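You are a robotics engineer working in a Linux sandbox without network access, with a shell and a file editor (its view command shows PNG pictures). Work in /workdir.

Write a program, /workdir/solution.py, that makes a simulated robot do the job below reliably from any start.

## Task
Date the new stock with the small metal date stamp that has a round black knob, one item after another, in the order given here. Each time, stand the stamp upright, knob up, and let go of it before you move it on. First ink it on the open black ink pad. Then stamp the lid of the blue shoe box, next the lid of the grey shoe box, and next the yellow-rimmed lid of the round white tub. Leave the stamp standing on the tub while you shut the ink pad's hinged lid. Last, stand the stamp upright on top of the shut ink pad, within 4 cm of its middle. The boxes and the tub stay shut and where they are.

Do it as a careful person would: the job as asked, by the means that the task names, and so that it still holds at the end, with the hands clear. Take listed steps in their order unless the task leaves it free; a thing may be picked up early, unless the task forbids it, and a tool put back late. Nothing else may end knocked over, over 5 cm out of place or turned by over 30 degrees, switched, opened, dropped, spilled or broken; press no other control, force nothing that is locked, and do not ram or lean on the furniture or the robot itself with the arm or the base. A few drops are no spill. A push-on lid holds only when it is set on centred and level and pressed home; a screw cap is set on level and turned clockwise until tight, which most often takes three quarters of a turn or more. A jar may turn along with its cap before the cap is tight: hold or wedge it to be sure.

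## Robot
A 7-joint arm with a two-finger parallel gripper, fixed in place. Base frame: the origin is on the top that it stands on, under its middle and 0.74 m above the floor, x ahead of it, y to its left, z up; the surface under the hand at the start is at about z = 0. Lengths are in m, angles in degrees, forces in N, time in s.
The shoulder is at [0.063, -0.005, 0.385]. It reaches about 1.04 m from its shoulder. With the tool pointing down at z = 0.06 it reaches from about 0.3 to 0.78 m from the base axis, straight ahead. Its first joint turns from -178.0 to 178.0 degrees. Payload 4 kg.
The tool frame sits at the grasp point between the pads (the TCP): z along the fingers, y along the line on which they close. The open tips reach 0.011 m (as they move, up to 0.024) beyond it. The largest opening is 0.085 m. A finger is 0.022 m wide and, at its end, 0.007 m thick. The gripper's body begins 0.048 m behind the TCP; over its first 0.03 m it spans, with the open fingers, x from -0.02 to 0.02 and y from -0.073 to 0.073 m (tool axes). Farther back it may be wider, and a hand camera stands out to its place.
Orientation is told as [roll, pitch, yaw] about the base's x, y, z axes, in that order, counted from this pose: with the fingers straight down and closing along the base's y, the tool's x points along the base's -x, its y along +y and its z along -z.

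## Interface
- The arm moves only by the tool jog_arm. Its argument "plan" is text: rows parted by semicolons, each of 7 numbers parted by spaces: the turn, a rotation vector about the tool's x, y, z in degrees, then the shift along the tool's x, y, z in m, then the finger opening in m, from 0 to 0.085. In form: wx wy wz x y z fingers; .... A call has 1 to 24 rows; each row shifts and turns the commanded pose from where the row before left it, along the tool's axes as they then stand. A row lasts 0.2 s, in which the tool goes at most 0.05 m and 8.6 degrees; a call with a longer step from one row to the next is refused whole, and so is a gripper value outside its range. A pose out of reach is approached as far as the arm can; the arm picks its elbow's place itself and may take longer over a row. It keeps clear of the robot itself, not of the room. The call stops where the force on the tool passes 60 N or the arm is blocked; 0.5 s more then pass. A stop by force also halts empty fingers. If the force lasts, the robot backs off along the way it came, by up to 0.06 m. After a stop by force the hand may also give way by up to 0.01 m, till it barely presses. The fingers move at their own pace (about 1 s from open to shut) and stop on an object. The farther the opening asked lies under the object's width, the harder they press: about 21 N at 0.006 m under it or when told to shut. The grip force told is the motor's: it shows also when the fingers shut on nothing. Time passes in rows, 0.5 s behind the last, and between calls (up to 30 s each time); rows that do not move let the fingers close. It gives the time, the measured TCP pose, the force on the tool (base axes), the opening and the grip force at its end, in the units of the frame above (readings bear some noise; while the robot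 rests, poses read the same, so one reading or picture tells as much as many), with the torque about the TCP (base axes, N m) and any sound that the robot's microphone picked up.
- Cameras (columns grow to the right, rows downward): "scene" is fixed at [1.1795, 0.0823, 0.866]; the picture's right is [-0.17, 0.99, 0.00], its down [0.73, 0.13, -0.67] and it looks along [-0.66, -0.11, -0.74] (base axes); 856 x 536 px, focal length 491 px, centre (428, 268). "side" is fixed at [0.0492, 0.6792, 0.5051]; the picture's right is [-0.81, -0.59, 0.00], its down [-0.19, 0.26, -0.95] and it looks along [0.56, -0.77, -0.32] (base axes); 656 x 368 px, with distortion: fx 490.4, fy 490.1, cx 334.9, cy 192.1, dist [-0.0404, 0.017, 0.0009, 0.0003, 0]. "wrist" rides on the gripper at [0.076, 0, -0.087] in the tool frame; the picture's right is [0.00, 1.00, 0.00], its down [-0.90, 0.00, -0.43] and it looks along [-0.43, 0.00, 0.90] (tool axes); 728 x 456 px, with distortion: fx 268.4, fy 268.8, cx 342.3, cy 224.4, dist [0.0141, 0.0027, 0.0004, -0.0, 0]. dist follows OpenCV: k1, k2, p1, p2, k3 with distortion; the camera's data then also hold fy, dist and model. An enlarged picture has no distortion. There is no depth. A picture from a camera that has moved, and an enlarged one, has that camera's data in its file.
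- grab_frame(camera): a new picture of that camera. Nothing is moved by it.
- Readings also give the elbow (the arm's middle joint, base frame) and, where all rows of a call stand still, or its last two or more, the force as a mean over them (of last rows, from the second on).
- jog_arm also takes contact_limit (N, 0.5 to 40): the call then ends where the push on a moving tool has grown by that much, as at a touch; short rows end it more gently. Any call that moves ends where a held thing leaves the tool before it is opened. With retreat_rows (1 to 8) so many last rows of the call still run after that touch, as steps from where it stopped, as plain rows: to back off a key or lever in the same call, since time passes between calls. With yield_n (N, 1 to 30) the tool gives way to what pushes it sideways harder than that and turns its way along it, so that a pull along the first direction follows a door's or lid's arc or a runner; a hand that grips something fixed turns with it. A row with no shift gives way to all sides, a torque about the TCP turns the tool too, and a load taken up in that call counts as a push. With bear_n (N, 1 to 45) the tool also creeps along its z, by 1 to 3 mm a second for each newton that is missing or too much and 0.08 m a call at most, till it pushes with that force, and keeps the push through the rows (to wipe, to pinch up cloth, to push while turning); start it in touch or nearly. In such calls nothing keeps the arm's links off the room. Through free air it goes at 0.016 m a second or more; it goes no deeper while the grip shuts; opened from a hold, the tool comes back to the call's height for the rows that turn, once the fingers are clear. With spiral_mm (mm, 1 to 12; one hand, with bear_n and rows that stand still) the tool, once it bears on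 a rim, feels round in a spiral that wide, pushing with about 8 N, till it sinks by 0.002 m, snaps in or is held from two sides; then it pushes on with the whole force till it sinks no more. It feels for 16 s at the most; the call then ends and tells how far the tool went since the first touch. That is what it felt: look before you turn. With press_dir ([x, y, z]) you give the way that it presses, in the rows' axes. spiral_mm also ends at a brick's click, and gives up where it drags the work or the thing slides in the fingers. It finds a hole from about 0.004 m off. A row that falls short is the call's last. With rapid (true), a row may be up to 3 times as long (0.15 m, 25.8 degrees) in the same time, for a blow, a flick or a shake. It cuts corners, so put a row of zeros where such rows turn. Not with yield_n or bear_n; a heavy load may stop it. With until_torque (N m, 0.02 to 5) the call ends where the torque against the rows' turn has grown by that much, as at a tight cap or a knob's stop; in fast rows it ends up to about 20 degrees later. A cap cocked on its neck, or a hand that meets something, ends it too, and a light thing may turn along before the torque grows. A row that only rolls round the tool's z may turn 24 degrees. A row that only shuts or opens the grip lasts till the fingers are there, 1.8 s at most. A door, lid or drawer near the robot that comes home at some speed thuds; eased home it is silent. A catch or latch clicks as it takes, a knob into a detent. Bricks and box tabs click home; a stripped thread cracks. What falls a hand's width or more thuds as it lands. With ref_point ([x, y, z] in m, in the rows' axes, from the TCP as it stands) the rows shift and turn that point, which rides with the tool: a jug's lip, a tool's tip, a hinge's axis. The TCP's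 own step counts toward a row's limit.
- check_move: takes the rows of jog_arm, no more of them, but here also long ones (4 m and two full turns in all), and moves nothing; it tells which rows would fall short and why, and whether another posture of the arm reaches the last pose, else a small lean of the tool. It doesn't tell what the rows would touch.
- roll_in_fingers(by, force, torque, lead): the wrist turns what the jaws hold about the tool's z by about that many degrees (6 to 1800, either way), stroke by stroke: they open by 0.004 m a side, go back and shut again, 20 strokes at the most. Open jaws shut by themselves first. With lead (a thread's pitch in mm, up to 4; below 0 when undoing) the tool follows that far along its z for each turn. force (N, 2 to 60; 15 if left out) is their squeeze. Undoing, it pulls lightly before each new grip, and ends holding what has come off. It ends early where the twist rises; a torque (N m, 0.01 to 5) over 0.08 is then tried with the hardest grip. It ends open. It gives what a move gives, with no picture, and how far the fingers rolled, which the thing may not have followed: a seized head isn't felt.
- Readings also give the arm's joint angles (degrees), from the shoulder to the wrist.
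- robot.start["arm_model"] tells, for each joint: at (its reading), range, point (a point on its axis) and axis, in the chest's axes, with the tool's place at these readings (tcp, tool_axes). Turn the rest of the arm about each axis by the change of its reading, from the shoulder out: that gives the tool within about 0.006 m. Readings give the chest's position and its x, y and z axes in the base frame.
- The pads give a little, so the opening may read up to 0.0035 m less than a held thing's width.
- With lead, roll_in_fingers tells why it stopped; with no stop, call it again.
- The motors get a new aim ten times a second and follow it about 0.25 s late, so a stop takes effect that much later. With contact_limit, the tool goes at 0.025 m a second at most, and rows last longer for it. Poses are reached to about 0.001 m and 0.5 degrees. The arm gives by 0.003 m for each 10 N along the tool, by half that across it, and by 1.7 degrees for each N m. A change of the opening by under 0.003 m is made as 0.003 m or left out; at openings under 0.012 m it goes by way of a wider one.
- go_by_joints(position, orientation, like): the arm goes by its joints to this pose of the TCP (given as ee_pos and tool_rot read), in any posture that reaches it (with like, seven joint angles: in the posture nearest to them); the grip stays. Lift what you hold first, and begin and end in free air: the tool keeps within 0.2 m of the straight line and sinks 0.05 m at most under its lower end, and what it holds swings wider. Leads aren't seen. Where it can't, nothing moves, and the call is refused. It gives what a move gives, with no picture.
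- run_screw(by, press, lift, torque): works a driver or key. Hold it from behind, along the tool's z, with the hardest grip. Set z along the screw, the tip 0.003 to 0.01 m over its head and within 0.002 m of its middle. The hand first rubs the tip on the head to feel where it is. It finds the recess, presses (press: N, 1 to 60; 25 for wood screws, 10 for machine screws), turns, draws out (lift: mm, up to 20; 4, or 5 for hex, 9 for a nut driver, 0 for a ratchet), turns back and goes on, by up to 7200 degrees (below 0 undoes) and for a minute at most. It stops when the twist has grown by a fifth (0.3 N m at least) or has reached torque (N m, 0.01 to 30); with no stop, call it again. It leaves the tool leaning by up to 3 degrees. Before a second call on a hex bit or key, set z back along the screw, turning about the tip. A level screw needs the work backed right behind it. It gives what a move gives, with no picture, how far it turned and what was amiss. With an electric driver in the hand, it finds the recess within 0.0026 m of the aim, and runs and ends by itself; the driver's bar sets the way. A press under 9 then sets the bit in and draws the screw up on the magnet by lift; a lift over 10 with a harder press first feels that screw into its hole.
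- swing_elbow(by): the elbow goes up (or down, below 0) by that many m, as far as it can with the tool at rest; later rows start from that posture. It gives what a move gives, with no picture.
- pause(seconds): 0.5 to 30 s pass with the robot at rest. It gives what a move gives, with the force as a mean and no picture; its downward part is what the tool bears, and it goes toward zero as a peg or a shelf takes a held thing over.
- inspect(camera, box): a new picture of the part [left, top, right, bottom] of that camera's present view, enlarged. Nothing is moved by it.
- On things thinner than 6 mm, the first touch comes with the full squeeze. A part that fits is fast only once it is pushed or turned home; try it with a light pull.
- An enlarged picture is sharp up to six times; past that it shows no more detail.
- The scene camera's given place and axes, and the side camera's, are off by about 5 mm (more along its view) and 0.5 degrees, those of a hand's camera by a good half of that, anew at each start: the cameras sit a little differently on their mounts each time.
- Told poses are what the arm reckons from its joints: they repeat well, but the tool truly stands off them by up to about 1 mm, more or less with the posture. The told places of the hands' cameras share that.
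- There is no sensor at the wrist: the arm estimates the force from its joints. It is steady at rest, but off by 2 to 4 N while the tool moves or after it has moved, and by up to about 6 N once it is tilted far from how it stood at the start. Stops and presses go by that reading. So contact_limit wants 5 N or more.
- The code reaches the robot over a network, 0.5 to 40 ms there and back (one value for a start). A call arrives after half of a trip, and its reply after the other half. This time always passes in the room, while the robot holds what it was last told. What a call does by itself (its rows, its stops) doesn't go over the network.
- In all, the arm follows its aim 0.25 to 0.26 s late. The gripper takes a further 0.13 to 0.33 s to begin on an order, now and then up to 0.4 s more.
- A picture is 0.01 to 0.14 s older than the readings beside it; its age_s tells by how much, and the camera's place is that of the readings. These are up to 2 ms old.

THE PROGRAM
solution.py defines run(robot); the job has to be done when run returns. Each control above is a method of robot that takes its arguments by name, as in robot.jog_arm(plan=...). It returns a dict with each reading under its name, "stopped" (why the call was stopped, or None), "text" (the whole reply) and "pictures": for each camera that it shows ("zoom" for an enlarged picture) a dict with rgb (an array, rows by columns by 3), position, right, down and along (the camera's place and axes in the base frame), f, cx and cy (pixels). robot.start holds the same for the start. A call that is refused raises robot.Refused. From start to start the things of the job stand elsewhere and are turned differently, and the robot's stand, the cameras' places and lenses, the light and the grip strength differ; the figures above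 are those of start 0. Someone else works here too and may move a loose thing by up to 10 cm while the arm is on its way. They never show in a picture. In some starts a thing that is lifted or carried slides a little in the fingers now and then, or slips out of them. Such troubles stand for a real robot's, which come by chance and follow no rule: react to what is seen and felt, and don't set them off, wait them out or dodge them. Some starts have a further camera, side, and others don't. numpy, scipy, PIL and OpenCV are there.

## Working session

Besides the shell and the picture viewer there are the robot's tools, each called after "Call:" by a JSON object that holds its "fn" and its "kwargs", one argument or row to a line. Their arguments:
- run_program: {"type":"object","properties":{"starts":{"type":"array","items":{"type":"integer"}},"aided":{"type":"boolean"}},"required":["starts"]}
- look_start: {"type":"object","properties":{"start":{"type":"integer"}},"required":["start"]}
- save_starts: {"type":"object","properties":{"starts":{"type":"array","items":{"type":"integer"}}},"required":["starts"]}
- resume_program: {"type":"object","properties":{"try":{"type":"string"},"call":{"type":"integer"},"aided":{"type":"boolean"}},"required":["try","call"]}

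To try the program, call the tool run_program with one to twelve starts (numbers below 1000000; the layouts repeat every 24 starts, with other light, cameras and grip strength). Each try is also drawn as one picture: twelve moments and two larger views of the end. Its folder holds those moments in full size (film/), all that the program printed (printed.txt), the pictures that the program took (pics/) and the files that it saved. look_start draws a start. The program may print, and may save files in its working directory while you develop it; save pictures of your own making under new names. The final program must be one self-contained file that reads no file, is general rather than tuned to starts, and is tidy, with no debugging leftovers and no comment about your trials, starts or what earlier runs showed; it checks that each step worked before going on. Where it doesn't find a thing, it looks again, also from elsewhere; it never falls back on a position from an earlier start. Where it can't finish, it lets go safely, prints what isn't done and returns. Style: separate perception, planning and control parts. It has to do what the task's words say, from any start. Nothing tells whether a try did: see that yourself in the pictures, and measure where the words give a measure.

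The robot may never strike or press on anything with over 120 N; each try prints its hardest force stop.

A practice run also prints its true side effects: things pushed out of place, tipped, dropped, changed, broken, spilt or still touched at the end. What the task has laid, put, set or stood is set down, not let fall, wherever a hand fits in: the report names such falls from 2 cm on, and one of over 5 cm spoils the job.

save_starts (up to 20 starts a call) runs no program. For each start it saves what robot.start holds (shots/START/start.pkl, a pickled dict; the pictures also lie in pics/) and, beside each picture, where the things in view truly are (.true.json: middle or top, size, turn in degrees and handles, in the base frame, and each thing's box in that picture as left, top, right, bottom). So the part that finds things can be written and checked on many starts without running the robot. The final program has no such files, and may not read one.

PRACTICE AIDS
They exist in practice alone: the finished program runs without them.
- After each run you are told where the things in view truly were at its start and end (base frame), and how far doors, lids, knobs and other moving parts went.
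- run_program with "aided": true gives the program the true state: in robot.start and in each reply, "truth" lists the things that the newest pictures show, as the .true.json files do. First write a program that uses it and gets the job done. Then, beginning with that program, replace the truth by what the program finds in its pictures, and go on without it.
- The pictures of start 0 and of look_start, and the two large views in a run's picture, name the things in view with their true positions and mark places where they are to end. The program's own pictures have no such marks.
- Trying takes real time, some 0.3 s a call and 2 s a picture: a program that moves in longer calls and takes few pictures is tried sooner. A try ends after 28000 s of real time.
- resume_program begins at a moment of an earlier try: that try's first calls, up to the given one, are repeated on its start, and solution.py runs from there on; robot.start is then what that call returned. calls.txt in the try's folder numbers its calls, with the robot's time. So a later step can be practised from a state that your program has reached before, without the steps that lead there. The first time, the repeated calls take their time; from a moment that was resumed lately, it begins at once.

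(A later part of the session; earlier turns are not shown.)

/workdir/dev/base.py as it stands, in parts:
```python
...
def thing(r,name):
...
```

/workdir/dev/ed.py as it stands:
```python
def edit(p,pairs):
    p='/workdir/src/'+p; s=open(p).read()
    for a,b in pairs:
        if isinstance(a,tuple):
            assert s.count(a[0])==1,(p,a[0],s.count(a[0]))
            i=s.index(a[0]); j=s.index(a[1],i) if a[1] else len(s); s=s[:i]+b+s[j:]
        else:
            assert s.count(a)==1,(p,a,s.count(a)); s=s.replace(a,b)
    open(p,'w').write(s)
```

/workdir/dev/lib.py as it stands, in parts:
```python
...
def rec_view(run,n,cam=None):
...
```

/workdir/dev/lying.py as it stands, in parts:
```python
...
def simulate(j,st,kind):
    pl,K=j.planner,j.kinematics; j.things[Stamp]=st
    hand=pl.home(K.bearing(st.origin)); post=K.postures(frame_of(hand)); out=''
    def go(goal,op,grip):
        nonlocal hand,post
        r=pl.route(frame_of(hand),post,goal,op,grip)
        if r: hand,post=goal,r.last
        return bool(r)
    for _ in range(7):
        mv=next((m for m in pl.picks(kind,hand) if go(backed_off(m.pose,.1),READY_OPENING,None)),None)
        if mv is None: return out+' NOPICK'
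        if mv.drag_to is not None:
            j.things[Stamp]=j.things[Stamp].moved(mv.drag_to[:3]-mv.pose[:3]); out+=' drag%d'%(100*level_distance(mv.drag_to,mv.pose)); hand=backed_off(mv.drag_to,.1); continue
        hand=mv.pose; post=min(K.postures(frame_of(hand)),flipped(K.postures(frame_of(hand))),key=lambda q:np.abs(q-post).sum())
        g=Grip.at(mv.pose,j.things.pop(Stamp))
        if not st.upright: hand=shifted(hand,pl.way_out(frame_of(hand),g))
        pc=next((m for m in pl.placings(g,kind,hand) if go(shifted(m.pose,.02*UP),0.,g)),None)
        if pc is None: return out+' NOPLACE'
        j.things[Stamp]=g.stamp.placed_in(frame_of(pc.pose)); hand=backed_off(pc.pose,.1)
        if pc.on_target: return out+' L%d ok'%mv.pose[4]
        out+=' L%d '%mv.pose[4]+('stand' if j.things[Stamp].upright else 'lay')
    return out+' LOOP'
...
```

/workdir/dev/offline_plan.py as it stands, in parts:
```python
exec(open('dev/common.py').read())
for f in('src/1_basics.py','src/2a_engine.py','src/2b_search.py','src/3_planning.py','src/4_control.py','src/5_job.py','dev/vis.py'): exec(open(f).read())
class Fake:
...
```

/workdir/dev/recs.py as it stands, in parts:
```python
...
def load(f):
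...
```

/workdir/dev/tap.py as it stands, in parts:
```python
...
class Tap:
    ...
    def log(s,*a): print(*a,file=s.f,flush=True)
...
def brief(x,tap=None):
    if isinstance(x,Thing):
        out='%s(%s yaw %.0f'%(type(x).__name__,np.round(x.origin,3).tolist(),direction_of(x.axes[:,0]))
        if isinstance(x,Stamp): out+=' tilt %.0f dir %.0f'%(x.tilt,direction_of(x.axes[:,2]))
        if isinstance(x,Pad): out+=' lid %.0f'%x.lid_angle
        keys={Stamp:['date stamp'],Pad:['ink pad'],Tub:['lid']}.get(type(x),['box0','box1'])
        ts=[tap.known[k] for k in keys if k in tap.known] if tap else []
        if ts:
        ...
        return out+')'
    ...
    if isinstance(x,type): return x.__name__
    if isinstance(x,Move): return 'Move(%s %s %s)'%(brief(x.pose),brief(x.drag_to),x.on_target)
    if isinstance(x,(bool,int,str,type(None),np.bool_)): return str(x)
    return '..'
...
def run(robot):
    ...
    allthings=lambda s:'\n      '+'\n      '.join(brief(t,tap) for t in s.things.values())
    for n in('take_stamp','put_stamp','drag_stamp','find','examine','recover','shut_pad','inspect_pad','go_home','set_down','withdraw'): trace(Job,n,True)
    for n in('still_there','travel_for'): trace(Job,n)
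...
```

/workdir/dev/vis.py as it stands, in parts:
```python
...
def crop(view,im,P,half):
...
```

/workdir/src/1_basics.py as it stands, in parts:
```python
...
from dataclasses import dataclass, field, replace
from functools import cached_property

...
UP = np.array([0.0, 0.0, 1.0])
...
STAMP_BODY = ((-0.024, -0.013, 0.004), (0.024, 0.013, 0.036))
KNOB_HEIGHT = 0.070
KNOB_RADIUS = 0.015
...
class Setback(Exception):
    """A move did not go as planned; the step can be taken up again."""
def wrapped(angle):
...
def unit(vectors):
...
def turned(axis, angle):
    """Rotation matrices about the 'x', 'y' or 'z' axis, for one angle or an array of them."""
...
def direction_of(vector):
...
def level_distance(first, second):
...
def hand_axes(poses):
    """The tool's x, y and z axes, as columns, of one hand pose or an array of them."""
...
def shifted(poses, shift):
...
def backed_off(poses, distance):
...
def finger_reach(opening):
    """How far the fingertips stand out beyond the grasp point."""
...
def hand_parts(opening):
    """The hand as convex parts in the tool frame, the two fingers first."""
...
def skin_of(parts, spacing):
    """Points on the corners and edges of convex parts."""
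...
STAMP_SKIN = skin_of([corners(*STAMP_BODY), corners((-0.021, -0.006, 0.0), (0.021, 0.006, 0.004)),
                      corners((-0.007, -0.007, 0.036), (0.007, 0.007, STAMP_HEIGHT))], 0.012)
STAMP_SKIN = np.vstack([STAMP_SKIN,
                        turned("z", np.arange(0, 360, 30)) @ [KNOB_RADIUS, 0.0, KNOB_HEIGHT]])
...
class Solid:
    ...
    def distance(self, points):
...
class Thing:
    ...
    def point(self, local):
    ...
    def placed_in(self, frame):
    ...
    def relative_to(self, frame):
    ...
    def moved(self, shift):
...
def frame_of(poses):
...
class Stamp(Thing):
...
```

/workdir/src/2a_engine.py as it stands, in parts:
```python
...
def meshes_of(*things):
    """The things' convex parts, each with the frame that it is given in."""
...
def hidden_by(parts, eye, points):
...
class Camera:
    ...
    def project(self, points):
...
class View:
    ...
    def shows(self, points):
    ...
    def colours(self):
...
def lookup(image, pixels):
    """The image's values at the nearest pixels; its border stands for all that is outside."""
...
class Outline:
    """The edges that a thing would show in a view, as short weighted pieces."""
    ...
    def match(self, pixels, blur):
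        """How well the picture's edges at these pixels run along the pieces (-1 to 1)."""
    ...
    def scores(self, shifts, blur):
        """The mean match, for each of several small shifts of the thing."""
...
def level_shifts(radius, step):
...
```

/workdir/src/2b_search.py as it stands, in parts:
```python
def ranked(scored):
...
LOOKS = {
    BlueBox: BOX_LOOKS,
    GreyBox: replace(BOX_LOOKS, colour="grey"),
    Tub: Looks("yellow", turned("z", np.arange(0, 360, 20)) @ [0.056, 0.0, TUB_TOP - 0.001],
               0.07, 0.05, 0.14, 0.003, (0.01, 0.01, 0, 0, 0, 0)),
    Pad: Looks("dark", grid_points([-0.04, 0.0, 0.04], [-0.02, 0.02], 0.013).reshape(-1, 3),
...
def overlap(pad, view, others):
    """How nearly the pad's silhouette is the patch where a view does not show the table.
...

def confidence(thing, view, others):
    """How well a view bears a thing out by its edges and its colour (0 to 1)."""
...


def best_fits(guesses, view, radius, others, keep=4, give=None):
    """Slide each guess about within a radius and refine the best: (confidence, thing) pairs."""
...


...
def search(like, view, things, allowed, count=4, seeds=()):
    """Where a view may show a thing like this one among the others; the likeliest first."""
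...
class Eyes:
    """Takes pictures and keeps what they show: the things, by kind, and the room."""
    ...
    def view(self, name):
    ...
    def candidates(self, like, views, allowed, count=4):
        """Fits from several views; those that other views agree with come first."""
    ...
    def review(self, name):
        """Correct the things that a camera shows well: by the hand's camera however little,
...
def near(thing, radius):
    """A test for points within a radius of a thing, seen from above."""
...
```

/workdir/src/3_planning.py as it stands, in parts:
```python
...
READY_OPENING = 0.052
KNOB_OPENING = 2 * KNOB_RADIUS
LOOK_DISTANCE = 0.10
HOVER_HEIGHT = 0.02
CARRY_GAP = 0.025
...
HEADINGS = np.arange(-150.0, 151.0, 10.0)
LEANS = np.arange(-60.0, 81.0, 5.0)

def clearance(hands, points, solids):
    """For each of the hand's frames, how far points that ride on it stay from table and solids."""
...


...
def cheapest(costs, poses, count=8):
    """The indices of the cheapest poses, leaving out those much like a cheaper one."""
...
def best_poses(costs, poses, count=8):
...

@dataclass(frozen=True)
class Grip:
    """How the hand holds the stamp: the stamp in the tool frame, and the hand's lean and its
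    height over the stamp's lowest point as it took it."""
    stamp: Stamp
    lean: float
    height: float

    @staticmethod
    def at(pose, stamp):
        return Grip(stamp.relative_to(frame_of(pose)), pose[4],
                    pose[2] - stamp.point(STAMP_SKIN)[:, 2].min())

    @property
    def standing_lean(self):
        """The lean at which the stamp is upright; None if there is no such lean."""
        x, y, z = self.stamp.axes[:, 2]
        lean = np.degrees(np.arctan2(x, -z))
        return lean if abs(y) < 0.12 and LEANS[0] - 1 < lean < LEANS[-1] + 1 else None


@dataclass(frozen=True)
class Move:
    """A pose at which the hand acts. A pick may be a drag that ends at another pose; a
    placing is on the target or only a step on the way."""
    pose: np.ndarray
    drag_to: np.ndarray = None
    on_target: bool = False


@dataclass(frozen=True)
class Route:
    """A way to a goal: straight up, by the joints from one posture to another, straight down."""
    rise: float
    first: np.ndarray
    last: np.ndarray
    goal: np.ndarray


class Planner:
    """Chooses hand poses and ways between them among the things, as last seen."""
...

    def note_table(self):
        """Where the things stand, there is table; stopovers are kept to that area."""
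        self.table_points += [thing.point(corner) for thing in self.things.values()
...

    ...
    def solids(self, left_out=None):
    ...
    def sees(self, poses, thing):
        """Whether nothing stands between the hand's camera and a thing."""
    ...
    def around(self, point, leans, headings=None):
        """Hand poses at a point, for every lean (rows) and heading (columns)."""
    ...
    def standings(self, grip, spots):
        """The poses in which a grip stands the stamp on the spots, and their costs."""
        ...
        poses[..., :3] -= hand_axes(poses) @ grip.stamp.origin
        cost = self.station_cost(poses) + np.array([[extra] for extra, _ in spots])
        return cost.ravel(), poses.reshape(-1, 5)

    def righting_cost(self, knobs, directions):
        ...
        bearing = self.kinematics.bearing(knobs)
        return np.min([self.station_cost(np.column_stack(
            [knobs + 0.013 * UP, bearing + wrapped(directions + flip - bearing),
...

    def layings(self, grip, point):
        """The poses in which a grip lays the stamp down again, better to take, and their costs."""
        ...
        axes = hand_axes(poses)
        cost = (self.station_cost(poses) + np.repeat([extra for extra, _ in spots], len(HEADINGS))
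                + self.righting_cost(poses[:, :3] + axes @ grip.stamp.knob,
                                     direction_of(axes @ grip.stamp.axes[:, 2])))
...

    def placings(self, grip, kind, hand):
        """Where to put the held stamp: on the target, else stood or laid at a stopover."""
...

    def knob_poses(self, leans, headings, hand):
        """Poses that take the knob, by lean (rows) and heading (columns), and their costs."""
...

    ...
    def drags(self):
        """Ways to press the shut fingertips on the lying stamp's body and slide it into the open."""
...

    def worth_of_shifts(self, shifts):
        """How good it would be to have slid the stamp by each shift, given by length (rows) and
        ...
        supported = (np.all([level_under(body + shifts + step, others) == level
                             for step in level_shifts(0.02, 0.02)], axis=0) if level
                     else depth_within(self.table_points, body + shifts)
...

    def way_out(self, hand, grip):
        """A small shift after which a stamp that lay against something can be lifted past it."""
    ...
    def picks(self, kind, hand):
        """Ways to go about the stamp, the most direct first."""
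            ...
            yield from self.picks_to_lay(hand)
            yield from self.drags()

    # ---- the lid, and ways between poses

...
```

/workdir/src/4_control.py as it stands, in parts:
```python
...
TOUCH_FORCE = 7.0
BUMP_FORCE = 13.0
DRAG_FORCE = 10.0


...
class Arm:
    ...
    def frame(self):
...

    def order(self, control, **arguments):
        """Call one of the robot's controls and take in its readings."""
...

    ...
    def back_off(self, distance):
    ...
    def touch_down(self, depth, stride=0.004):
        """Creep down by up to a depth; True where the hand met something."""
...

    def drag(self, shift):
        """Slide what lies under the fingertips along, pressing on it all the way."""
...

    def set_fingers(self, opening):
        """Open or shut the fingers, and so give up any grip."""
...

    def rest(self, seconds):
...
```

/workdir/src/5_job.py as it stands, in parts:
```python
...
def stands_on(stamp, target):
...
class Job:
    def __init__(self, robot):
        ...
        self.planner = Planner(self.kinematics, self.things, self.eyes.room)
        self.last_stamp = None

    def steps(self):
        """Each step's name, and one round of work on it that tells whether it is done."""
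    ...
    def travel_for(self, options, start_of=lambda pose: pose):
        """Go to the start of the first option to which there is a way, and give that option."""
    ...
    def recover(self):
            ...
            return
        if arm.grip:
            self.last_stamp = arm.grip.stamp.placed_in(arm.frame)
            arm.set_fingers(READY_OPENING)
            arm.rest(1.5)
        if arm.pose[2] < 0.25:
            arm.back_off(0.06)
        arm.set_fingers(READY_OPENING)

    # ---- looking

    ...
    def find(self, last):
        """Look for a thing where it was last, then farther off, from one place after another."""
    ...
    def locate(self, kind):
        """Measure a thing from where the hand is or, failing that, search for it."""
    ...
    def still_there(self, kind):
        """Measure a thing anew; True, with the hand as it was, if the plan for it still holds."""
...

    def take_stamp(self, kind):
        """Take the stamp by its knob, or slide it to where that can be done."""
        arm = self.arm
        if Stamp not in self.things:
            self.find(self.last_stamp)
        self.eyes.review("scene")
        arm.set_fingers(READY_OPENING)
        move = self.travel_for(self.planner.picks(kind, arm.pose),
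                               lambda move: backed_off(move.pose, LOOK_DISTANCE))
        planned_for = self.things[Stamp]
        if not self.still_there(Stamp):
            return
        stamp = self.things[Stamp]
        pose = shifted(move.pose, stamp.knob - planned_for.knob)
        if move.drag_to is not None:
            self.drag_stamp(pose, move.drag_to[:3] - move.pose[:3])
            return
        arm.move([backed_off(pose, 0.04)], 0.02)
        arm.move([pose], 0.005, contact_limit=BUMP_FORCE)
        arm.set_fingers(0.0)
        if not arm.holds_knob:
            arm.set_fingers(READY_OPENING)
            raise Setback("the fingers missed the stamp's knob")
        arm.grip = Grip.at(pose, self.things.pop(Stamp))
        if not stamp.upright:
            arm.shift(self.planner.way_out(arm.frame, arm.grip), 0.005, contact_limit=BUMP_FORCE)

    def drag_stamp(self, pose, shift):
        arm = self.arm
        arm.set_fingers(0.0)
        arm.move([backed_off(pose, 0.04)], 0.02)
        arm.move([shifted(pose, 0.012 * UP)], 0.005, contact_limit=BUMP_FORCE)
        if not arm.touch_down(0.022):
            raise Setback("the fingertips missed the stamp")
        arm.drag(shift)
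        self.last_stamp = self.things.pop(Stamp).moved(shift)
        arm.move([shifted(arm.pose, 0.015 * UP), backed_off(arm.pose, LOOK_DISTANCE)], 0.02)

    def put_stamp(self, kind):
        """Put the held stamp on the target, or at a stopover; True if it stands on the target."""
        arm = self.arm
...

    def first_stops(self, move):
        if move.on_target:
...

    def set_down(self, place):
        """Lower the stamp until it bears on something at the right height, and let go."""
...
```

```bash
cd /workdir; cat > /tmp/e.py <<'E'
exec(open('dev/ed.py').read())
edit('2b_search.py',[(('def confidence(','def best_fits('),'''def shine(stamp, view, others):
    """How many times brighter than its knob the upward face of the stamp's metal body shows."""
    low, high = np.array(STAMP_BODY)
    upward = np.abs(stamp.axes[2]).argmax()
    spans = [np.linspace(-0.4, 0.4, 7)] * 3
    spans[upward] = [0.5 * np.sign(stamp.axes[2, upward])]
    face = stamp.point((low + high) / 2 + np.array(list(itertools.product(*spans))) * (high - low))
    face = face[view.shows(face)
                & ~hidden_by(others + meshes_of(stamp)[1:], view.camera.position, face)]
    body, knob = (lookup(view.rgb[..., 1], view.project(points)) + 5.0
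                  for points in (face, stamp.point(LOOKS[Stamp].marks)))
    return np.percentile(body, 75) / np.percentile(knob, 25) if len(face) else 1.0


def confidence(thing, view, others):
    """How well a view bears a thing out by its edges and its colours (0 to 1)."""
    looks = LOOKS[type(thing)]
    edges = Outline(view, meshes_of(thing), others).scores(np.zeros((1, 3)), looks.grain / 2)[0]
    if isinstance(thing, Pad):
        return float(edges * np.interp(overlap(thing, view, others), [0.45, 0.93], [0.1, 1.0]))
    marks = thing.point(looks.marks)
    seen = view.shows(marks) & ~hidden_by(others, view.camera.position, marks)
    coloured = lookup(view.colours[looks.colour], view.project(marks)) & seen
    share = (coloured.sum() + 0.5) / (seen.sum() + 1.0)
    if isinstance(thing, Stamp):
        return float(edges * np.interp(share, [0.0, 0.5], [0.2, 1.0])
                     * np.interp(shine(thing, view, others), [1.1, 1.6], [0.5, 1.0]))
    return float(edges * min(1.0, 0.1 + share))


''')])
E
python3 /tmp/e.py
cat > dev/findset.py <<'E'
import sys; args=sys.argv[1:]; __name__='x'
exec(open('dev/stampset.py').read())
def cases(first):
    for run in sorted(os.listdir('runs')):
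        if run[:3]<first or not os.path.exists(f'runs/{run}/log.txt'): continue
        L=open(f'runs/{run}/log.txt').read().split('\n'); seen=[]
        for i,l in enumerate(L):
            if l.startswith('>> find(Stamp'):
                ns=[]
                for m in L[i+1:]:
                    g=re.match(r'\s+(\d+) grab_frame',m)
                    if g: ns.append(int(g.group(1)))
                    if m.startswith('<< candidates'): break
                c=np.array(load(f'runs/{run}/rec{ns[0]:03d}.pkl')['known']['date stamp']['centre'])
                if any(np.linalg.norm(c-s)<.02 for s in seen): continue
                seen.append(c); yield run,ns,np.array(eval(re.search(r'Stamp\((\[.*?\])',l).group(1)))
if args:
  ims=[]
  for idx,(run,ns,last) in enumerate(cases(args[0])):
    if idx%2!=int(args[1]): continue
    vs=[rec_view(run,n) for n in ns]; T=vs[-1][1]; T.pop(Stamp,None); t=vs[-1][2]['known']['date stamp']; c=np.array(t['centre'])
    e=Eyes.__new__(Eyes); e.things=T; like=Stamp(last); t0=time.time()
    C=e.candidates(like,[v[0] for v in vs],near(like,.3),6)
    d=[np.linalg.norm(f.point(.0405*UP)-c) for s,f in C]
    print(run,ns,'tilt',t['tilt'],'dist %.2f'%level_distance(c,last),' '.join('%.2f%s'%(s,'*' if x<.03 else '') for (s,f),x in list(zip(C,d))[:7]),'' if d and d[0]<.03 else 'MISS','%.1fs'%(time.time()-t0),flush=True)
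    if not(d and d[0]<.03):
        row=[cv2.resize(crop(v[0],v[0].rgb[:,:,::-1].copy(),c,.15),(300,300)) for v in vs]; ims.append(np.hstack((row+[0*row[0]])[:3]))
  if ims: cv2.imwrite(f'/tmp/miss{args[1]}.png',np.vstack(ims))
E
export OMP_NUM_THREADS=1; rm -f /tmp/miss?.png; (python3 dev/findset.py 008 0 > /tmp/a.txt 2>&1 & python3 dev/findset.py 008 1 > /tmp/b.txt 2>&1; wait); cat /tmp/a.txt /tmp/b.txt | sort
```

```text
008_start4 [46, 47, 48] tilt 88 dist 0.05 0.69* 0.78* 0.53  5.3s
010_start12 [88, 89, 90] tilt 88 dist 0.03 0.78* 0.63* 0.53* 0.38 0.30 0.28 0.26  4.9s
012_start0 [113, 114, 115] tilt 90 dist 0.13 0.65* 0.60* 0.30 0.29 0.27 0.26 0.25  5.0s
012_start0 [153, 154, 155] tilt 88 dist 0.07 0.79* 0.63* 0.54* 0.30 0.30 0.28 0.26  4.7s
012_start0 [220, 221, 222] tilt 90 dist 0.08 0.70* 0.52* 0.44* 0.30 0.29 0.28  4.6s
012_start0 [275, 276, 277] tilt 88 dist 0.18 0.65* 0.55* 0.55* 0.53* 0.31 0.30 0.31  4.6s
012_start0 [29, 30, 31] tilt 104 dist 0.08 0.49* 0.39* 0.34* 0.37  4.7s
012_start1 [29, 30, 31] tilt 90 dist 0.09 0.60* 0.48* 0.40 0.38 0.44* 0.30 0.29  4.5s
012_start2 [39, 40, 41] tilt 88 dist 0.08 0.77* 0.58* 0.32 0.31 0.29* 0.28 0.25  5.0s
012_start4 [106, 107, 108] tilt 104 dist 0.13 0.36* 0.34* 0.27  4.8s
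012_start4 [175, 176, 177] tilt 88 dist 0.14 0.76* 0.72* 0.29 0.28  5.4s
012_start4 [230, 231, 232] tilt 88 dist 0.15 0.67* 0.63* 0.53* 0.27 0.26 0.26  5.1s
012_start4 [27, 28, 29] tilt 88 dist 0.12 0.59* 0.58* 0.50* 0.45 0.36 0.29 0.26  4.7s
012_start4 [57, 58, 59] tilt 88 dist 0.21 0.68* 0.66* 0.53* 0.39 0.35 0.33 0.29  5.2s
012_start6 [30, 31, 32] tilt 88 dist 0.25 0.27 0.27* 0.26 MISS 4.8s
012_start9 [31, 32, 33] tilt 104 dist 0.11 0.54* 0.39* 0.36* 0.31* 0.35 0.34  5.2s
012_start9 [51, 52, 53] tilt 90 dist 0.05 0.76* 0.67* 0.55* 0.32 0.30 0.27 0.25  5.9s
```

```bash
cd /workdir; cp -r src /tmp/src_before_holds; python3 - <<'E'
import re,glob,numpy as np
E=[]
for f in sorted(glob.glob('runs/0*/log.txt')):
    if f<'runs/008': continue
    L=open(f).read().split('\n')
    for i,l in enumerate(L):
        if l.startswith('>> set_down'):
            z=eval(l[12:-1])[2]; m=re.match(r'\s+(\d+) jog \S+ (\[.*?\])',L[i+1])
            if m: E.append((round(1000*(eval(m.group(2))[2]-z),1),f[5:-8],m.group(1),eval(l[12:-1])[4]))
E.sort(); print(len(E),np.percentile([e[0] for e in E],[10,25,50,75,90])); print(E[:22]); print(E[-12:])
E
grep -n "KNOB_OPENING\|READY_OPENING\|skins\|holds_knob" src/*.py | cut -c1-150
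```

```text
102 [-8.72 -0.8   0.    0.6   1.4 ]
[(-9.6, '012_start9', '70', 10.0), (-9.5, '012_start9', '81', 10.0), (-9.5, '012_start9', '86', 10.0), (-9.4, '012_start9', '102', 10.0), (-9.4, '012_start9', '107', 10.0), (-9.4, '012_start9', '120', 10.0), (-9.4, '012_start9', '125', 10.0), (-9.4, '012_start9', '75', 10.0), (-9.3, '012_start9', '114', 10.0), (-9.3, '012_start9', '91', 10.0), (-9.3, '012_start9', '97', 10.0), (-3.5, '010_start12', '138', 78.0), (-2.2, '012_start0', '134', 10.0), (-1.7, '008_start8', '153', 40.0), (-1.6, '012_start0', '47', 0.0), (-1.4, '008_start2', '65', 25.0), (-1.3, '010_start12', '51', 30.0), (-1.1, '008_start2', '125', 55.0), (-1.1, '008_start2', '47', 25.0), (-1.1, '008_start9', '42', 20.0), (-1.0, '008_start6', '45', 30.0), (-1.0, '010_start3', '125', 30.0)]
[(1.4, '008_start4', '67', 68.0), (1.4, '012_start0', '169', 10.0), (1.4, '012_start4', '81', 68.0), (1.6, '008_start2', '84', 50.0), (2.0, '008_start9', '59', 15.0), (2.3, '008_start5', '87', 50.0), (2.3, '010_start12', '104', 10.0), (2.9, '009_start5', '88', 50.0), (3.1, '008_start5', '105', 70.0), (3.3, '008_start5', '31', -30.0), (3.3, '010_start11', '44', 25.0), (4.0, '009_start5', '119', 70.0)]
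src/2b_search.py:136:    skins = (STAMP_SKIN - KNOB_HEIGHT * UP) @ all_axes.transpose(0, 2, 1)
src/2b_search.py:137:    gap = gaps(knobs[:, None, None] + skins, solids).min(axis=-1)
src/3_planning.py:6:READY_OPENING = 0.052
src/3_planning.py:7:KNOB_OPENING = 2 * KNOB_RADIUS
src/3_planning.py:166:        self.skins = {}
src/3_planning.py:167:        for opening in (0.0, KNOB_OPENING, READY_OPENING, WIDE_OPEN):
src/3_planning.py:169:            self.skins[opening] = skin_of(parts[:2], 0.02), skin_of(parts[2:], 0.03)
src/3_planning.py:200:        fingers, rest = self.skins[opening]
src/3_planning.py:206:    def station_cost(self, poses, opening=READY_OPENING):
src/3_planning.py:261:        cost = self.cost(poses, KNOB_OPENING, self.solids(), CARRY_GAP) + 30.0 * lifts
src/3_planning.py:340:        shut = clearance(frame_of(poses.reshape(-1, 5)), np.vstack(self.skins[KNOB_OPENING]),
src/3_planning.py:427:        for points in (load, hand.point(np.vstack(self.skins[KNOB_OPENING]))):
src/3_planning.py:463:        skin = np.vstack(self.skins[0.0])
src/3_planning.py:464:        costs = [self.cost(above, READY_OPENING, self.solids(), 0.012),
src/3_planning.py:481:        points = np.vstack([*self.skins[KNOB_OPENING], grip.stamp.point(STAMP_SKIN)] if grip
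src/3_planning.py:482:                           else self.skins[opening])
src/4_control.py:57:    def holds_knob(self):
src/4_control.py:58:        return self.opening == 0.0 and abs(self.reading["opening"] - KNOB_OPENING) < 0.006
src/4_control.py:66:        if self.grip and not self.holds_knob:
src/5_job.py:86:        if arm.grip and arm.holds_knob:
src/5_job.py:89:        if arm.grip and arm.holds_knob:
src/5_job.py:93:            arm.set_fingers(READY_OPENING)
src/5_job.py:97:        arm.set_fingers(READY_OPENING)
src/5_job.py:188:        arm.set_fingers(READY_OPENING)
src/5_job.py:202:        if not arm.holds_knob:
src/5_job.py:203:            arm.set_fingers(READY_OPENING)
src/5_job.py:252:        arm.set_fingers(READY_OPENING)
src/5_job.py:263:        arm.set_fingers(READY_OPENING)
src/5_job.py:273:            arm.set_fingers(READY_OPENING)
src/5_job.py:291:            arm.set_fingers(READY_OPENING)
```

```bash
cd /workdir; cat > /tmp/e.py <<'E'
exec(open('dev/ed.py').read())
edit('1_basics.py',[('from functools import cached_property','from functools import cached_property, lru_cache')])
edit('3_planning.py',[
('''KNOB_OPENING = 2 * KNOB_RADIUS
''',''),
('''def clearance(''','''@lru_cache(maxsize=None)
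def hand_skin(opening):
    """Points on the fingers, and on the rest of the hand, in the tool frame."""
    parts = hand_parts(opening)
    return skin_of(parts[:2], 0.02), skin_of(parts[2:], 0.03)


def clearance('''),
(('''@dataclass(frozen=True)
class Grip:''','''@dataclass(frozen=True)
class Route:'''),'''@dataclass(frozen=True)
class Hold:
    """A part of the stamp to take it by: how far up its stem that part is, how wide it is,
    and how far the fingers open around it."""
    height: float
    width: float
    opening: float

    @property
    def on_knob(self):
        return self.height == KNOB_HEIGHT


KNOB_HOLD = Hold(KNOB_HEIGHT, 2 * KNOB_RADIUS, READY_OPENING)
TIGHT_KNOB_HOLD = replace(KNOB_HOLD, opening=0.044)
BODY_HOLDS = (Hold(0.020, 0.047, 0.062), Hold(0.020, 0.025, 0.040))


@dataclass(frozen=True)
class Move:
    """A pose at which the hand acts: to take the stamp with a hold, to push it by a shift,
    or to put it down, on the target or on the way there."""
    pose: np.ndarray
    hold: Hold = None
    push: np.ndarray = None
    on_target: bool = False


@dataclass(frozen=True)
class Grip:
    """How the hand holds the stamp: the stamp in the tool frame, and the hand's lean and its
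    height over the stamp's lowest point as it took it."""
    hold: Hold
    stamp: Stamp
    lean: float
    height: float

    @staticmethod
    def at(pose, hold, stamp):
        return Grip(hold, stamp.relative_to(frame_of(pose)), pose[4],
                    pose[2] - stamp.point(STAMP_SKIN)[:, 2].min())

    @property
    def standing_lean(self):
        """The lean at which the hand can stand the stamp up; None if there is no such lean."""
        x, y, z = self.stamp.axes[:, 2]
        lean = np.degrees(np.arctan2(x, -z))
        possible = self.hold.on_knob and abs(y) < 0.12 and LEANS[0] - 1 < lean < LEANS[-1] + 1
        return lean if possible else None


'''),
(('        self.skins = {}','\n    def note_table'),''),
('fingers, rest = self.skins[opening]','fingers, rest = hand_skin(opening)'),
('def station_cost(self, poses, opening=READY_OPENING):','def station_cost(self, poses, opening):'),
('self.cost(poses, KNOB_OPENING, self.solids(), CARRY_GAP)','self.cost(poses, grip.hold.width, self.solids(), CARRY_GAP)'),
('''        cost = self.station_cost(poses) + np.array([[extra] for extra, _ in spots])''',
 '''        cost = self.station_cost(poses, grip.hold.opening) + [[extra] for extra, _ in spots]'''),
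(('''        return np.min([self.station_cost(np.column_stack(''','    def layings('),'''        poses = [np.column_stack([knobs + 0.013 * UP, bearing + wrapped(directions + flip - bearing),
                                  np.full(len(knobs), lean)])
                 for flip, lean in ((180.0, 45.0), (0.0, -35.0))]
        return self.station_cost(np.array(poses), TIGHT_KNOB_HOLD.opening).min(axis=0)

'''),
('''        cost = (self.station_cost(poses) + np.repeat([extra for extra, _ in spots], len(HEADINGS))
''','''        cost = (self.station_cost(poses, grip.hold.opening)
                + np.repeat([extra for extra, _ in spots], len(HEADINGS))
'''),
(('    def knob_poses(','    def worth_of_shifts('),'''    def pick_poses(self, hold, leans, headings, hand):
        """Poses that take the stamp, by lean (rows) and heading (columns), and their costs."""
        stamp = self.things[Stamp]
        poses = self.around(stamp.point(hold.height * UP), leans, headings)
        rise = 0.013 * np.sin(np.radians(min(stamp.tilt, 90.0)))
        poses[..., :3] += rise * unit(UP - hand_axes(poses)[..., 2])
        cost = (self.station_cost(poses, hold.opening)
                + np.abs(poses[..., 3:] - hand[3:]).sum(axis=-1) / 300.0
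                + 3.0 * ~self.sees(backed_off(poses, LOOK_DISTANCE), stamp))
        body, knob = stamp.solids()
        shut = clearance(frame_of(poses.reshape(-1, 5)), np.vstack(hand_skin(hold.width)),
                         [*self.solids(Stamp), body if hold.on_knob else knob])
        return np.where(shut.reshape(cost.shape) < 0.002, np.inf, cost), poses

    def picks_to_stand(self, spots, hand):
        """Picks after which the stamp can be stood on one of the spots."""
        stamp = self.things[Stamp]
        hold = KNOB_HOLD if stamp.upright else TIGHT_KNOB_HOLD
        if stamp.upright:
            cost, poses = self.pick_poses(hold, LEANS, None, hand)
            across = np.sin(np.radians(poses[..., 3] - direction_of(stamp.axes[:, 0])))
            cost += across ** 2
        else:
            headings = direction_of(stamp.axes[:, 2]) + np.array([0.0, 180.0])
            cost, poses = self.pick_poses(hold, LEANS, headings, hand)
            cost, poses = cost.reshape(-1, 1), poses.reshape(-1, 1, 5)
        swing = self.kinematics.swing
        for row in np.flatnonzero(np.isfinite(cost).any(axis=1)):
            place_cost, places = self.standings(Grip.at(poses[row, 0], hold, stamp), spots)
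            turn = np.abs(swing(poses[row])[:, None] - swing(places)) / 300.0
            cost[row] += (place_cost + turn).min(axis=1)
        return [Move(pose, hold) for pose in best_poses(cost, poses)]

    def picks_to_lay(self, hand):
        """Picks, also askew or by the body, after which a lying stamp can be laid down better."""
        stamp = self.things[Stamp]
        choices = [(TIGHT_KNOB_HOLD, direction_of(stamp.axes[:, 2]), np.arange(-45.0, 46.0, 15.0))]
        choices += [(hold, direction_of(across) + 90.0, np.array([-10.0, 0.0, 10.0]))
                    for hold, across in zip(BODY_HOLDS, stamp.axes.T) if abs(across[2]) < 0.2]
        moves = []
        for hold, heading, skews in choices:
            cost, poses = self.pick_poses(hold, LEANS[::2], heading + np.r_[skews, skews + 180.0],
                                          hand)
            cost = (cost + np.tile(2.0 * skews / skews.max(), 2) ** 2).ravel()
            poses = poses.reshape(-1, 5)
            for index in cheapest(cost, poses, 4):
                after = self.layings(Grip.at(poses[index], hold, stamp), stamp.knob)[0].min()
                moves.append((-cost[index] - after, Move(poses[index], hold)))
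        return [move for gain, move in ranked(moves) if np.isfinite(gain)]

    def pushes(self):
        """Ways to put the shut fingertips down beside the lying stamp and push it into the open."""
        stamp = self.things[Stamp]
        lengths = np.arange(0.02, 0.17, 0.02)
        ways = turned("z", np.arange(0, 360, 15)) @ self.things[GreyBox].axes[:, 0]
        worths = self.worth_of_shifts(lengths[:, None, None] * ways).T - 8.0 * lengths
        moves = []
        for worth, way in ranked(zip(worths, ways), key=np.max)[:12]:
            line = stamp.point(0.03 * UP) - np.arange(0.02, 0.1, 0.002)[:, None] * way
            gap = np.min([solid.distance(line) for solid in stamp.solids()], axis=0)
            tip = line[np.argmax(gap > 0.020)]
            tip[2] = stamp.point(STAMP_SKIN)[:, 2].min() + 0.008
            raises = np.array([0.0, 0.010])
            poses = np.array([self.around(tip + height * UP, np.arange(0.0, 61.0, 15.0))
                              for height in raises])
            poses = shifted(backed_off(poses, finger_reach(0.0)),
                            0.011 * np.sin(np.radians(poses[..., 4:])) * UP)
            cost = self.station_cost(poses, 0.0) + 100.0 * raises[:, None, None]
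            for pose in best_poses(cost, poses, 3):
                shifts = (lengths[:, None] + 0.010) * way
                ends = shifted(np.tile(pose, (len(lengths), 1)), shifts)
                gain = worth - 0.3 * np.maximum.accumulate(self.cost(ends, 0.0, self.solids(Stamp)))
                if np.isfinite(gain[1]):
                    moves.append((gain[1:].max(), Move(pose, push=shifts[1 + gain[1:].argmax()])))
        return [move for _, move in ranked(moves)]

'''),
('for step in level_shifts(0.02, 0.02)]','for step in level_shifts(0.03, 0.03)]'),
('hand.point(np.vstack(self.skins[KNOB_OPENING]))','hand.point(np.vstack(hand_skin(grip.hold.width)))'),
('yield from self.drags()','yield from self.pushes()'),
('np.vstack(self.skins[0.0])','np.vstack(hand_skin(0.0))'),
('''        points = np.vstack([*self.skins[KNOB_OPENING], grip.stamp.point(STAMP_SKIN)] if grip
                           else self.skins[opening])''','''        points = np.vstack([*hand_skin(grip.hold.width), grip.stamp.point(STAMP_SKIN)] if grip
                           else hand_skin(opening))'''),
('''        for worth, way in ranked(zip(worths, ways), key=np.max)[:12]:''','''        for worth, way in sorted(zip(worths, ways), key=lambda pair: -pair[0].max())[:12]:'''),
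])
edit('4_control.py',[
('DRAG_FORCE = 10.0\n',''),
(('''    @property
    def holds_knob''','    def order('),'''    def holds(self, hold):
        return self.opening == 0.0 and abs(self.reading["opening"] - hold.width) < 0.006

'''),
('if self.grip and not self.holds_knob:','if self.grip and not self.holds(self.grip.hold):'),
(('    def drag(','    def set_fingers('),''),
])
edit('5_job.py',[
('''        if arm.grip and arm.holds_knob:
            with suppress(Setback):
                arm.shift(0.04 * UP, contact_limit=BUMP_FORCE)
        if arm.grip and arm.holds_knob:
            return
        if arm.grip:
            self.last_stamp = arm.grip.stamp.placed_in(arm.frame)
            arm.set_fingers(READY_OPENING)
            arm.rest(1.5)
''','''        if arm.grip:
            if arm.holds(arm.grip.hold):
                with suppress(Setback):
                    arm.shift(0.04 * UP, contact_limit=BUMP_FORCE)
                    return
            self.last_stamp = arm.grip.stamp.placed_in(arm.frame)
            arm.set_fingers(arm.grip.hold.opening)
            arm.rest(1.5)
'''),
('''        self.last_stamp = None
''','''        self.last_stamp = None
        self.bad_landings = 0
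'''),
(('    def take_stamp(','    def first_stops('),'''    def take_stamp(self, kind):
        """Take the stamp, or push it to where that can be done."""
        arm = self.arm
        if Stamp not in self.things:
            self.find(self.last_stamp)
        self.eyes.review("scene")
        arm.set_fingers(READY_OPENING)
        planned_for = self.things[Stamp]
        try:
            move = self.travel_for(self.planner.picks(kind, arm.pose),
                                   lambda move: backed_off(move.pose, LOOK_DISTANCE))
        except Setback:
            self.last_stamp = self.things.pop(Stamp)
            raise
        if not self.still_there(Stamp):
            return
        stamp = self.last_stamp = self.things[Stamp]
        part = (move.hold.height if move.hold else 0.03) * UP
        pose = shifted(move.pose, stamp.point(part) - planned_for.point(part))
        arm.set_fingers(move.hold.opening if move.hold else 0.0)
        arm.move([backed_off(pose, 0.04)], 0.02)
        del self.things[Stamp]
        arm.move([pose], 0.005, contact_limit=BUMP_FORCE)
        if move.hold:
            self.grasp(Grip.at(pose, move.hold, stamp))
        else:
            self.push(move.push)

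    def grasp(self, grip):
        arm = self.arm
        arm.set_fingers(0.0)
        if not arm.holds(grip.hold):
            arm.set_fingers(grip.hold.opening)
            raise Setback("the fingers missed the stamp")
        arm.grip, self.bad_landings = grip, 0
        if not self.last_stamp.upright:
            arm.shift(self.planner.way_out(arm.frame, grip), 0.005, contact_limit=BUMP_FORCE)

    def push(self, shift):
        arm, start = self.arm, self.arm.frame.origin
        arm.shift(shift, 0.005, contact_limit=TOUCH_FORCE)
        self.last_stamp = self.last_stamp.moved(arm.frame.origin - start)
        arm.shift(-0.008 * unit(shift))
        arm.back_off(LOOK_DISTANCE)

    def put_stamp(self, kind):
        """Put the held stamp on the target, or at a stopover; True if it stands on the target.
        A stamp that keeps landing amiss has slid in the fingers, and is put down to be retaken."""
        arm = self.arm
        moves = self.planner.placings(arm.grip, kind if self.bad_landings < 2 else None, arm.pose)
        options = ((move, stop) for move in moves for stop in self.first_stops(move))
        move, _ = self.travel_for(options, lambda option: option[1])
        place = move.pose
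        if move.on_target:
            planned_for = self.things[kind]
            self.locate(kind)
            shift = self.things[kind].origin - planned_for.origin
            if np.linalg.norm(shift) > 0.02:
                return False
            place = shifted(place, shift)
            self.travel_for([shifted(place, HOVER_HEIGHT * UP)])
        self.set_down(place, 0.008 if move.on_target else 0.04)
        if self.planner.sees(arm.pose, self.things[Stamp]):
            self.locate(Stamp)
        return move.on_target and stands_on(self.things[Stamp], self.things[kind])

'''),
(('    def set_down(','    # ---- the lid'),'''    def set_down(self, place, allowed):
        """Lower the stamp until it bears on something near the height that is due, and let go."""
        arm, grip = self.arm, self.arm.grip
        touched = arm.touch_down(arm.pose[2] - place[2] + allowed + 0.012)
        if not (touched and abs(arm.pose[2] - place[2]) < allowed):
            self.bad_landings += 1
            raise Setback("the stamp did not come to rest where it should")
        self.things[Stamp] = grip.stamp.placed_in(frame_of(place))
        arm.set_fingers(grip.hold.opening)
        arm.move([backed_off(arm.pose, LOOK_DISTANCE)], 0.02)

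'''),
('''            arm.set_fingers(READY_OPENING)
            arm.back_off(LOOK_DISTANCE)''','''            arm.set_fingers(arm.grip.hold.opening)
            arm.back_off(LOOK_DISTANCE)'''),
])
E
python3 /tmp/e.py
sed -i -e 's/Grip.at(mv.pose,/Grip.at(mv.pose,mv.hold,/' dev/offline_plan.py dev/lying.py
python3 - <<'E'
s=open('/workdir/dev/lying.py').read()
i=s.index("        if mv.drag_to is not None"); j=s.index("        hand=mv.pose; post")
s=s[:i]+"""        if mv.push is not None:
            j.things[Stamp]=j.things[Stamp].moved(mv.push); out+=' push%d'%(100*np.linalg.norm(mv.push)); hand=backed_off(shifted(mv.pose,mv.push),.1); continue
"""+s[j:]
s=s.replace("out+=' L%d '%mv.pose[4]","out+=' %s%d '%('L' if mv.hold.on_knob else 'B',mv.pose[4])")
open('/workdir/dev/lying.py','w').write(s)
s=open('/workdir/dev/tap.py').read()
s=s.replace("brief(x.drag_to),x.on_target","x.hold or brief(x.push),x.on_target").replace("'drag_stamp'","'push'")
open('/workdir/dev/tap.py','w').write(s)
s=open('/workdir/dev/drop.py').read().replace('KNOB_OPENING','.03'); open('/workdir/dev/drop.py','w').write(s)
E
export OMP_NUM_THREADS=1; (timeout 560 python3 dev/lying.py 0 10 12 > /tmp/la.txt 2>&1 & timeout 560 python3 dev/lying.py 10 20 12 > /tmp/lb.txt 2>&1; wait); cat /tmp/la.txt /tmp/lb.txt > /tmp/l.txt; grep -v " ok" /tmp/l.txt;  cut -d' ' -f10- /tmp/l.txt | sed -e 's/ [0-9]*s$//' -e 's/\([LB]\)-[0-9]*/\1-/g; s/\([LB]\)[0-9][0-9]*/\1+/g; s/push[0-9]*/push/g' | sort | uniq -c | sort -rn; grep push /tmp/l.txt
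```

```text
2 1 GreyBox [0.69, 0.41, 0.14] r0.75 dir79 wall9000  L20 lay L-10 lay L-10 lay L-10 lay L-10 lay L-10 lay L-10 lay LOOP 8s
3 11 GreyBox [0.53, -0.18, 0.02] r0.50 dir-173 wall6  NOPICK 1s
5 1 Pad [1.06, 0.08, 0.13] r1.00 dir46 wall9000  push5 push5 push5 push5 push5 push5 push5 LOOP 2s
6 5 BlueBox [0.75, 0.15, 0.02] r0.70 dir59 wall8  NOPICK 0s
7 4 Tub [0.33, 0.01, 0.02] r0.27 dir-138 wall6  NOPICK 0s
9 0 GreyBox [0.6, -0.13, 0.02] r0.56 dir-106 wall0  NOPICK 0s
9 1 Pad [1.01, 0.17, 0.02] r0.97 dir13 wall28  NOPICK 0s
9 2 BlueBox [0.71, -0.01, 0.02] r0.65 dir-167 wall0  NOPICK 0s
13 0 Pad [0.63, -0.03, 0.02] r0.57 dir-106 wall3  NOPICK 0s
14 11 GreyBox [0.59, -0.11, 0.02] r0.54 dir-107 wall15  NOPICK 1s
15 8 Tub [0.63, -0.09, 0.02] r0.58 dir-72 wall10  NOPICK 0s
16 0 Tub [1.04, 0.07, 0.13] r0.99 dir-27 wall9000  push5 push5 push5 push5 push5 push5 push5 LOOP 2s
17 4 GreyBox [0.64, -0.19, 0.02] r0.61 dir1 wall6  NOPICK 0s
18 10 Tub [0.56, -0.09, 0.02] r0.51 dir176 wall12  NOPICK 0s
19 2 Tub [0.62, -0.12, 0.02] r0.57 dir-94 wall3  push5 NOPICK 1s
     83  L- ok
     34  B+ lay L- ok
     31  L+ ok
     28  L+ lay L- ok
     14  L+ lay L+ ok
     11  NOPICK
      8  B+ lay L+ ok
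      5  push L+ lay L- ok
      5  B- lay L- ok
      4  L- lay L+ ok
      2  push push push push push push push LOOP
      2  push push L+ lay L- ok
      2  L- stand L- ok
      2  L- stand L+ ok
      2  B- lay L+ ok
      1  push NOPICK
      1  push L- ok
      1  push L- lay L+ ok
      1  push L+ lay L+ ok
      1  push B- lay L- ok
      1  L+ lay L- lay L- lay L- lay L- lay L- lay L- lay LOOP
      1  B+ lay L- stand L+ ok
2 6 Pad [0.6, 0.71, 0.02] r0.89 dir36 wall21  push11 L20 lay L-35 ok 2s
2 11 Pad [0.43, 0.57, 0.02] r0.68 dir-6 wall11  push17 L20 lay L-40 ok 3s
3 10 BlueBox [0.49, -0.11, 0.02] r0.44 dir-125 wall20  push5 L-20 lay L50 ok 2s
5 0 Tub [0.97, 0.02, 0.02] r0.91 dir46 wall9  push6 push15 L10 lay L-20 ok 2s
5 1 Pad [1.06, 0.08, 0.13] r1.00 dir46 wall9000  push5 push5 push5 push5 push5 push5 push5 LOOP 2s
5 7 Tub [0.96, -0.04, 0.02] r0.90 dir56 wall14  push17 L10 lay L-10 ok 1s
5 10 BlueBox [0.98, -0.2, 0.14] r0.94 dir68 wall9000  push13 L30 lay L-10 ok 1s
8 5 BlueBox [0.82, 0.03, 0.02] r0.76 dir6 wall14  push5 L0 lay L-15 ok 2s
13 5 Pad [0.65, -0.04, 0.02] r0.59 dir-101 wall17  push11 B-10 lay L-45 ok 2s
14 9 BlueBox [0.73, -0.01, 0.02] r0.67 dir-2 wall5  push17 L-25 ok 1s
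16 0 Tub [1.04, 0.07, 0.13] r0.99 dir-27 wall9000  push5 push5 push5 push5 push5 push5 push5 LOOP 2s
16 3 GreyBox [0.88, -0.36, 0.14] r0.90 dir-80 wall9000  push17 L30 lay L45 ok 1s
19 2 Tub [0.62, -0.12, 0.02] r0.57 dir-94 wall3  push5 NOPICK 1s
19 11 Tub [0.94, 0.08, 0.13] r0.89 dir65 wall9000  push5 push5 L30 lay L-10 ok 1s
```

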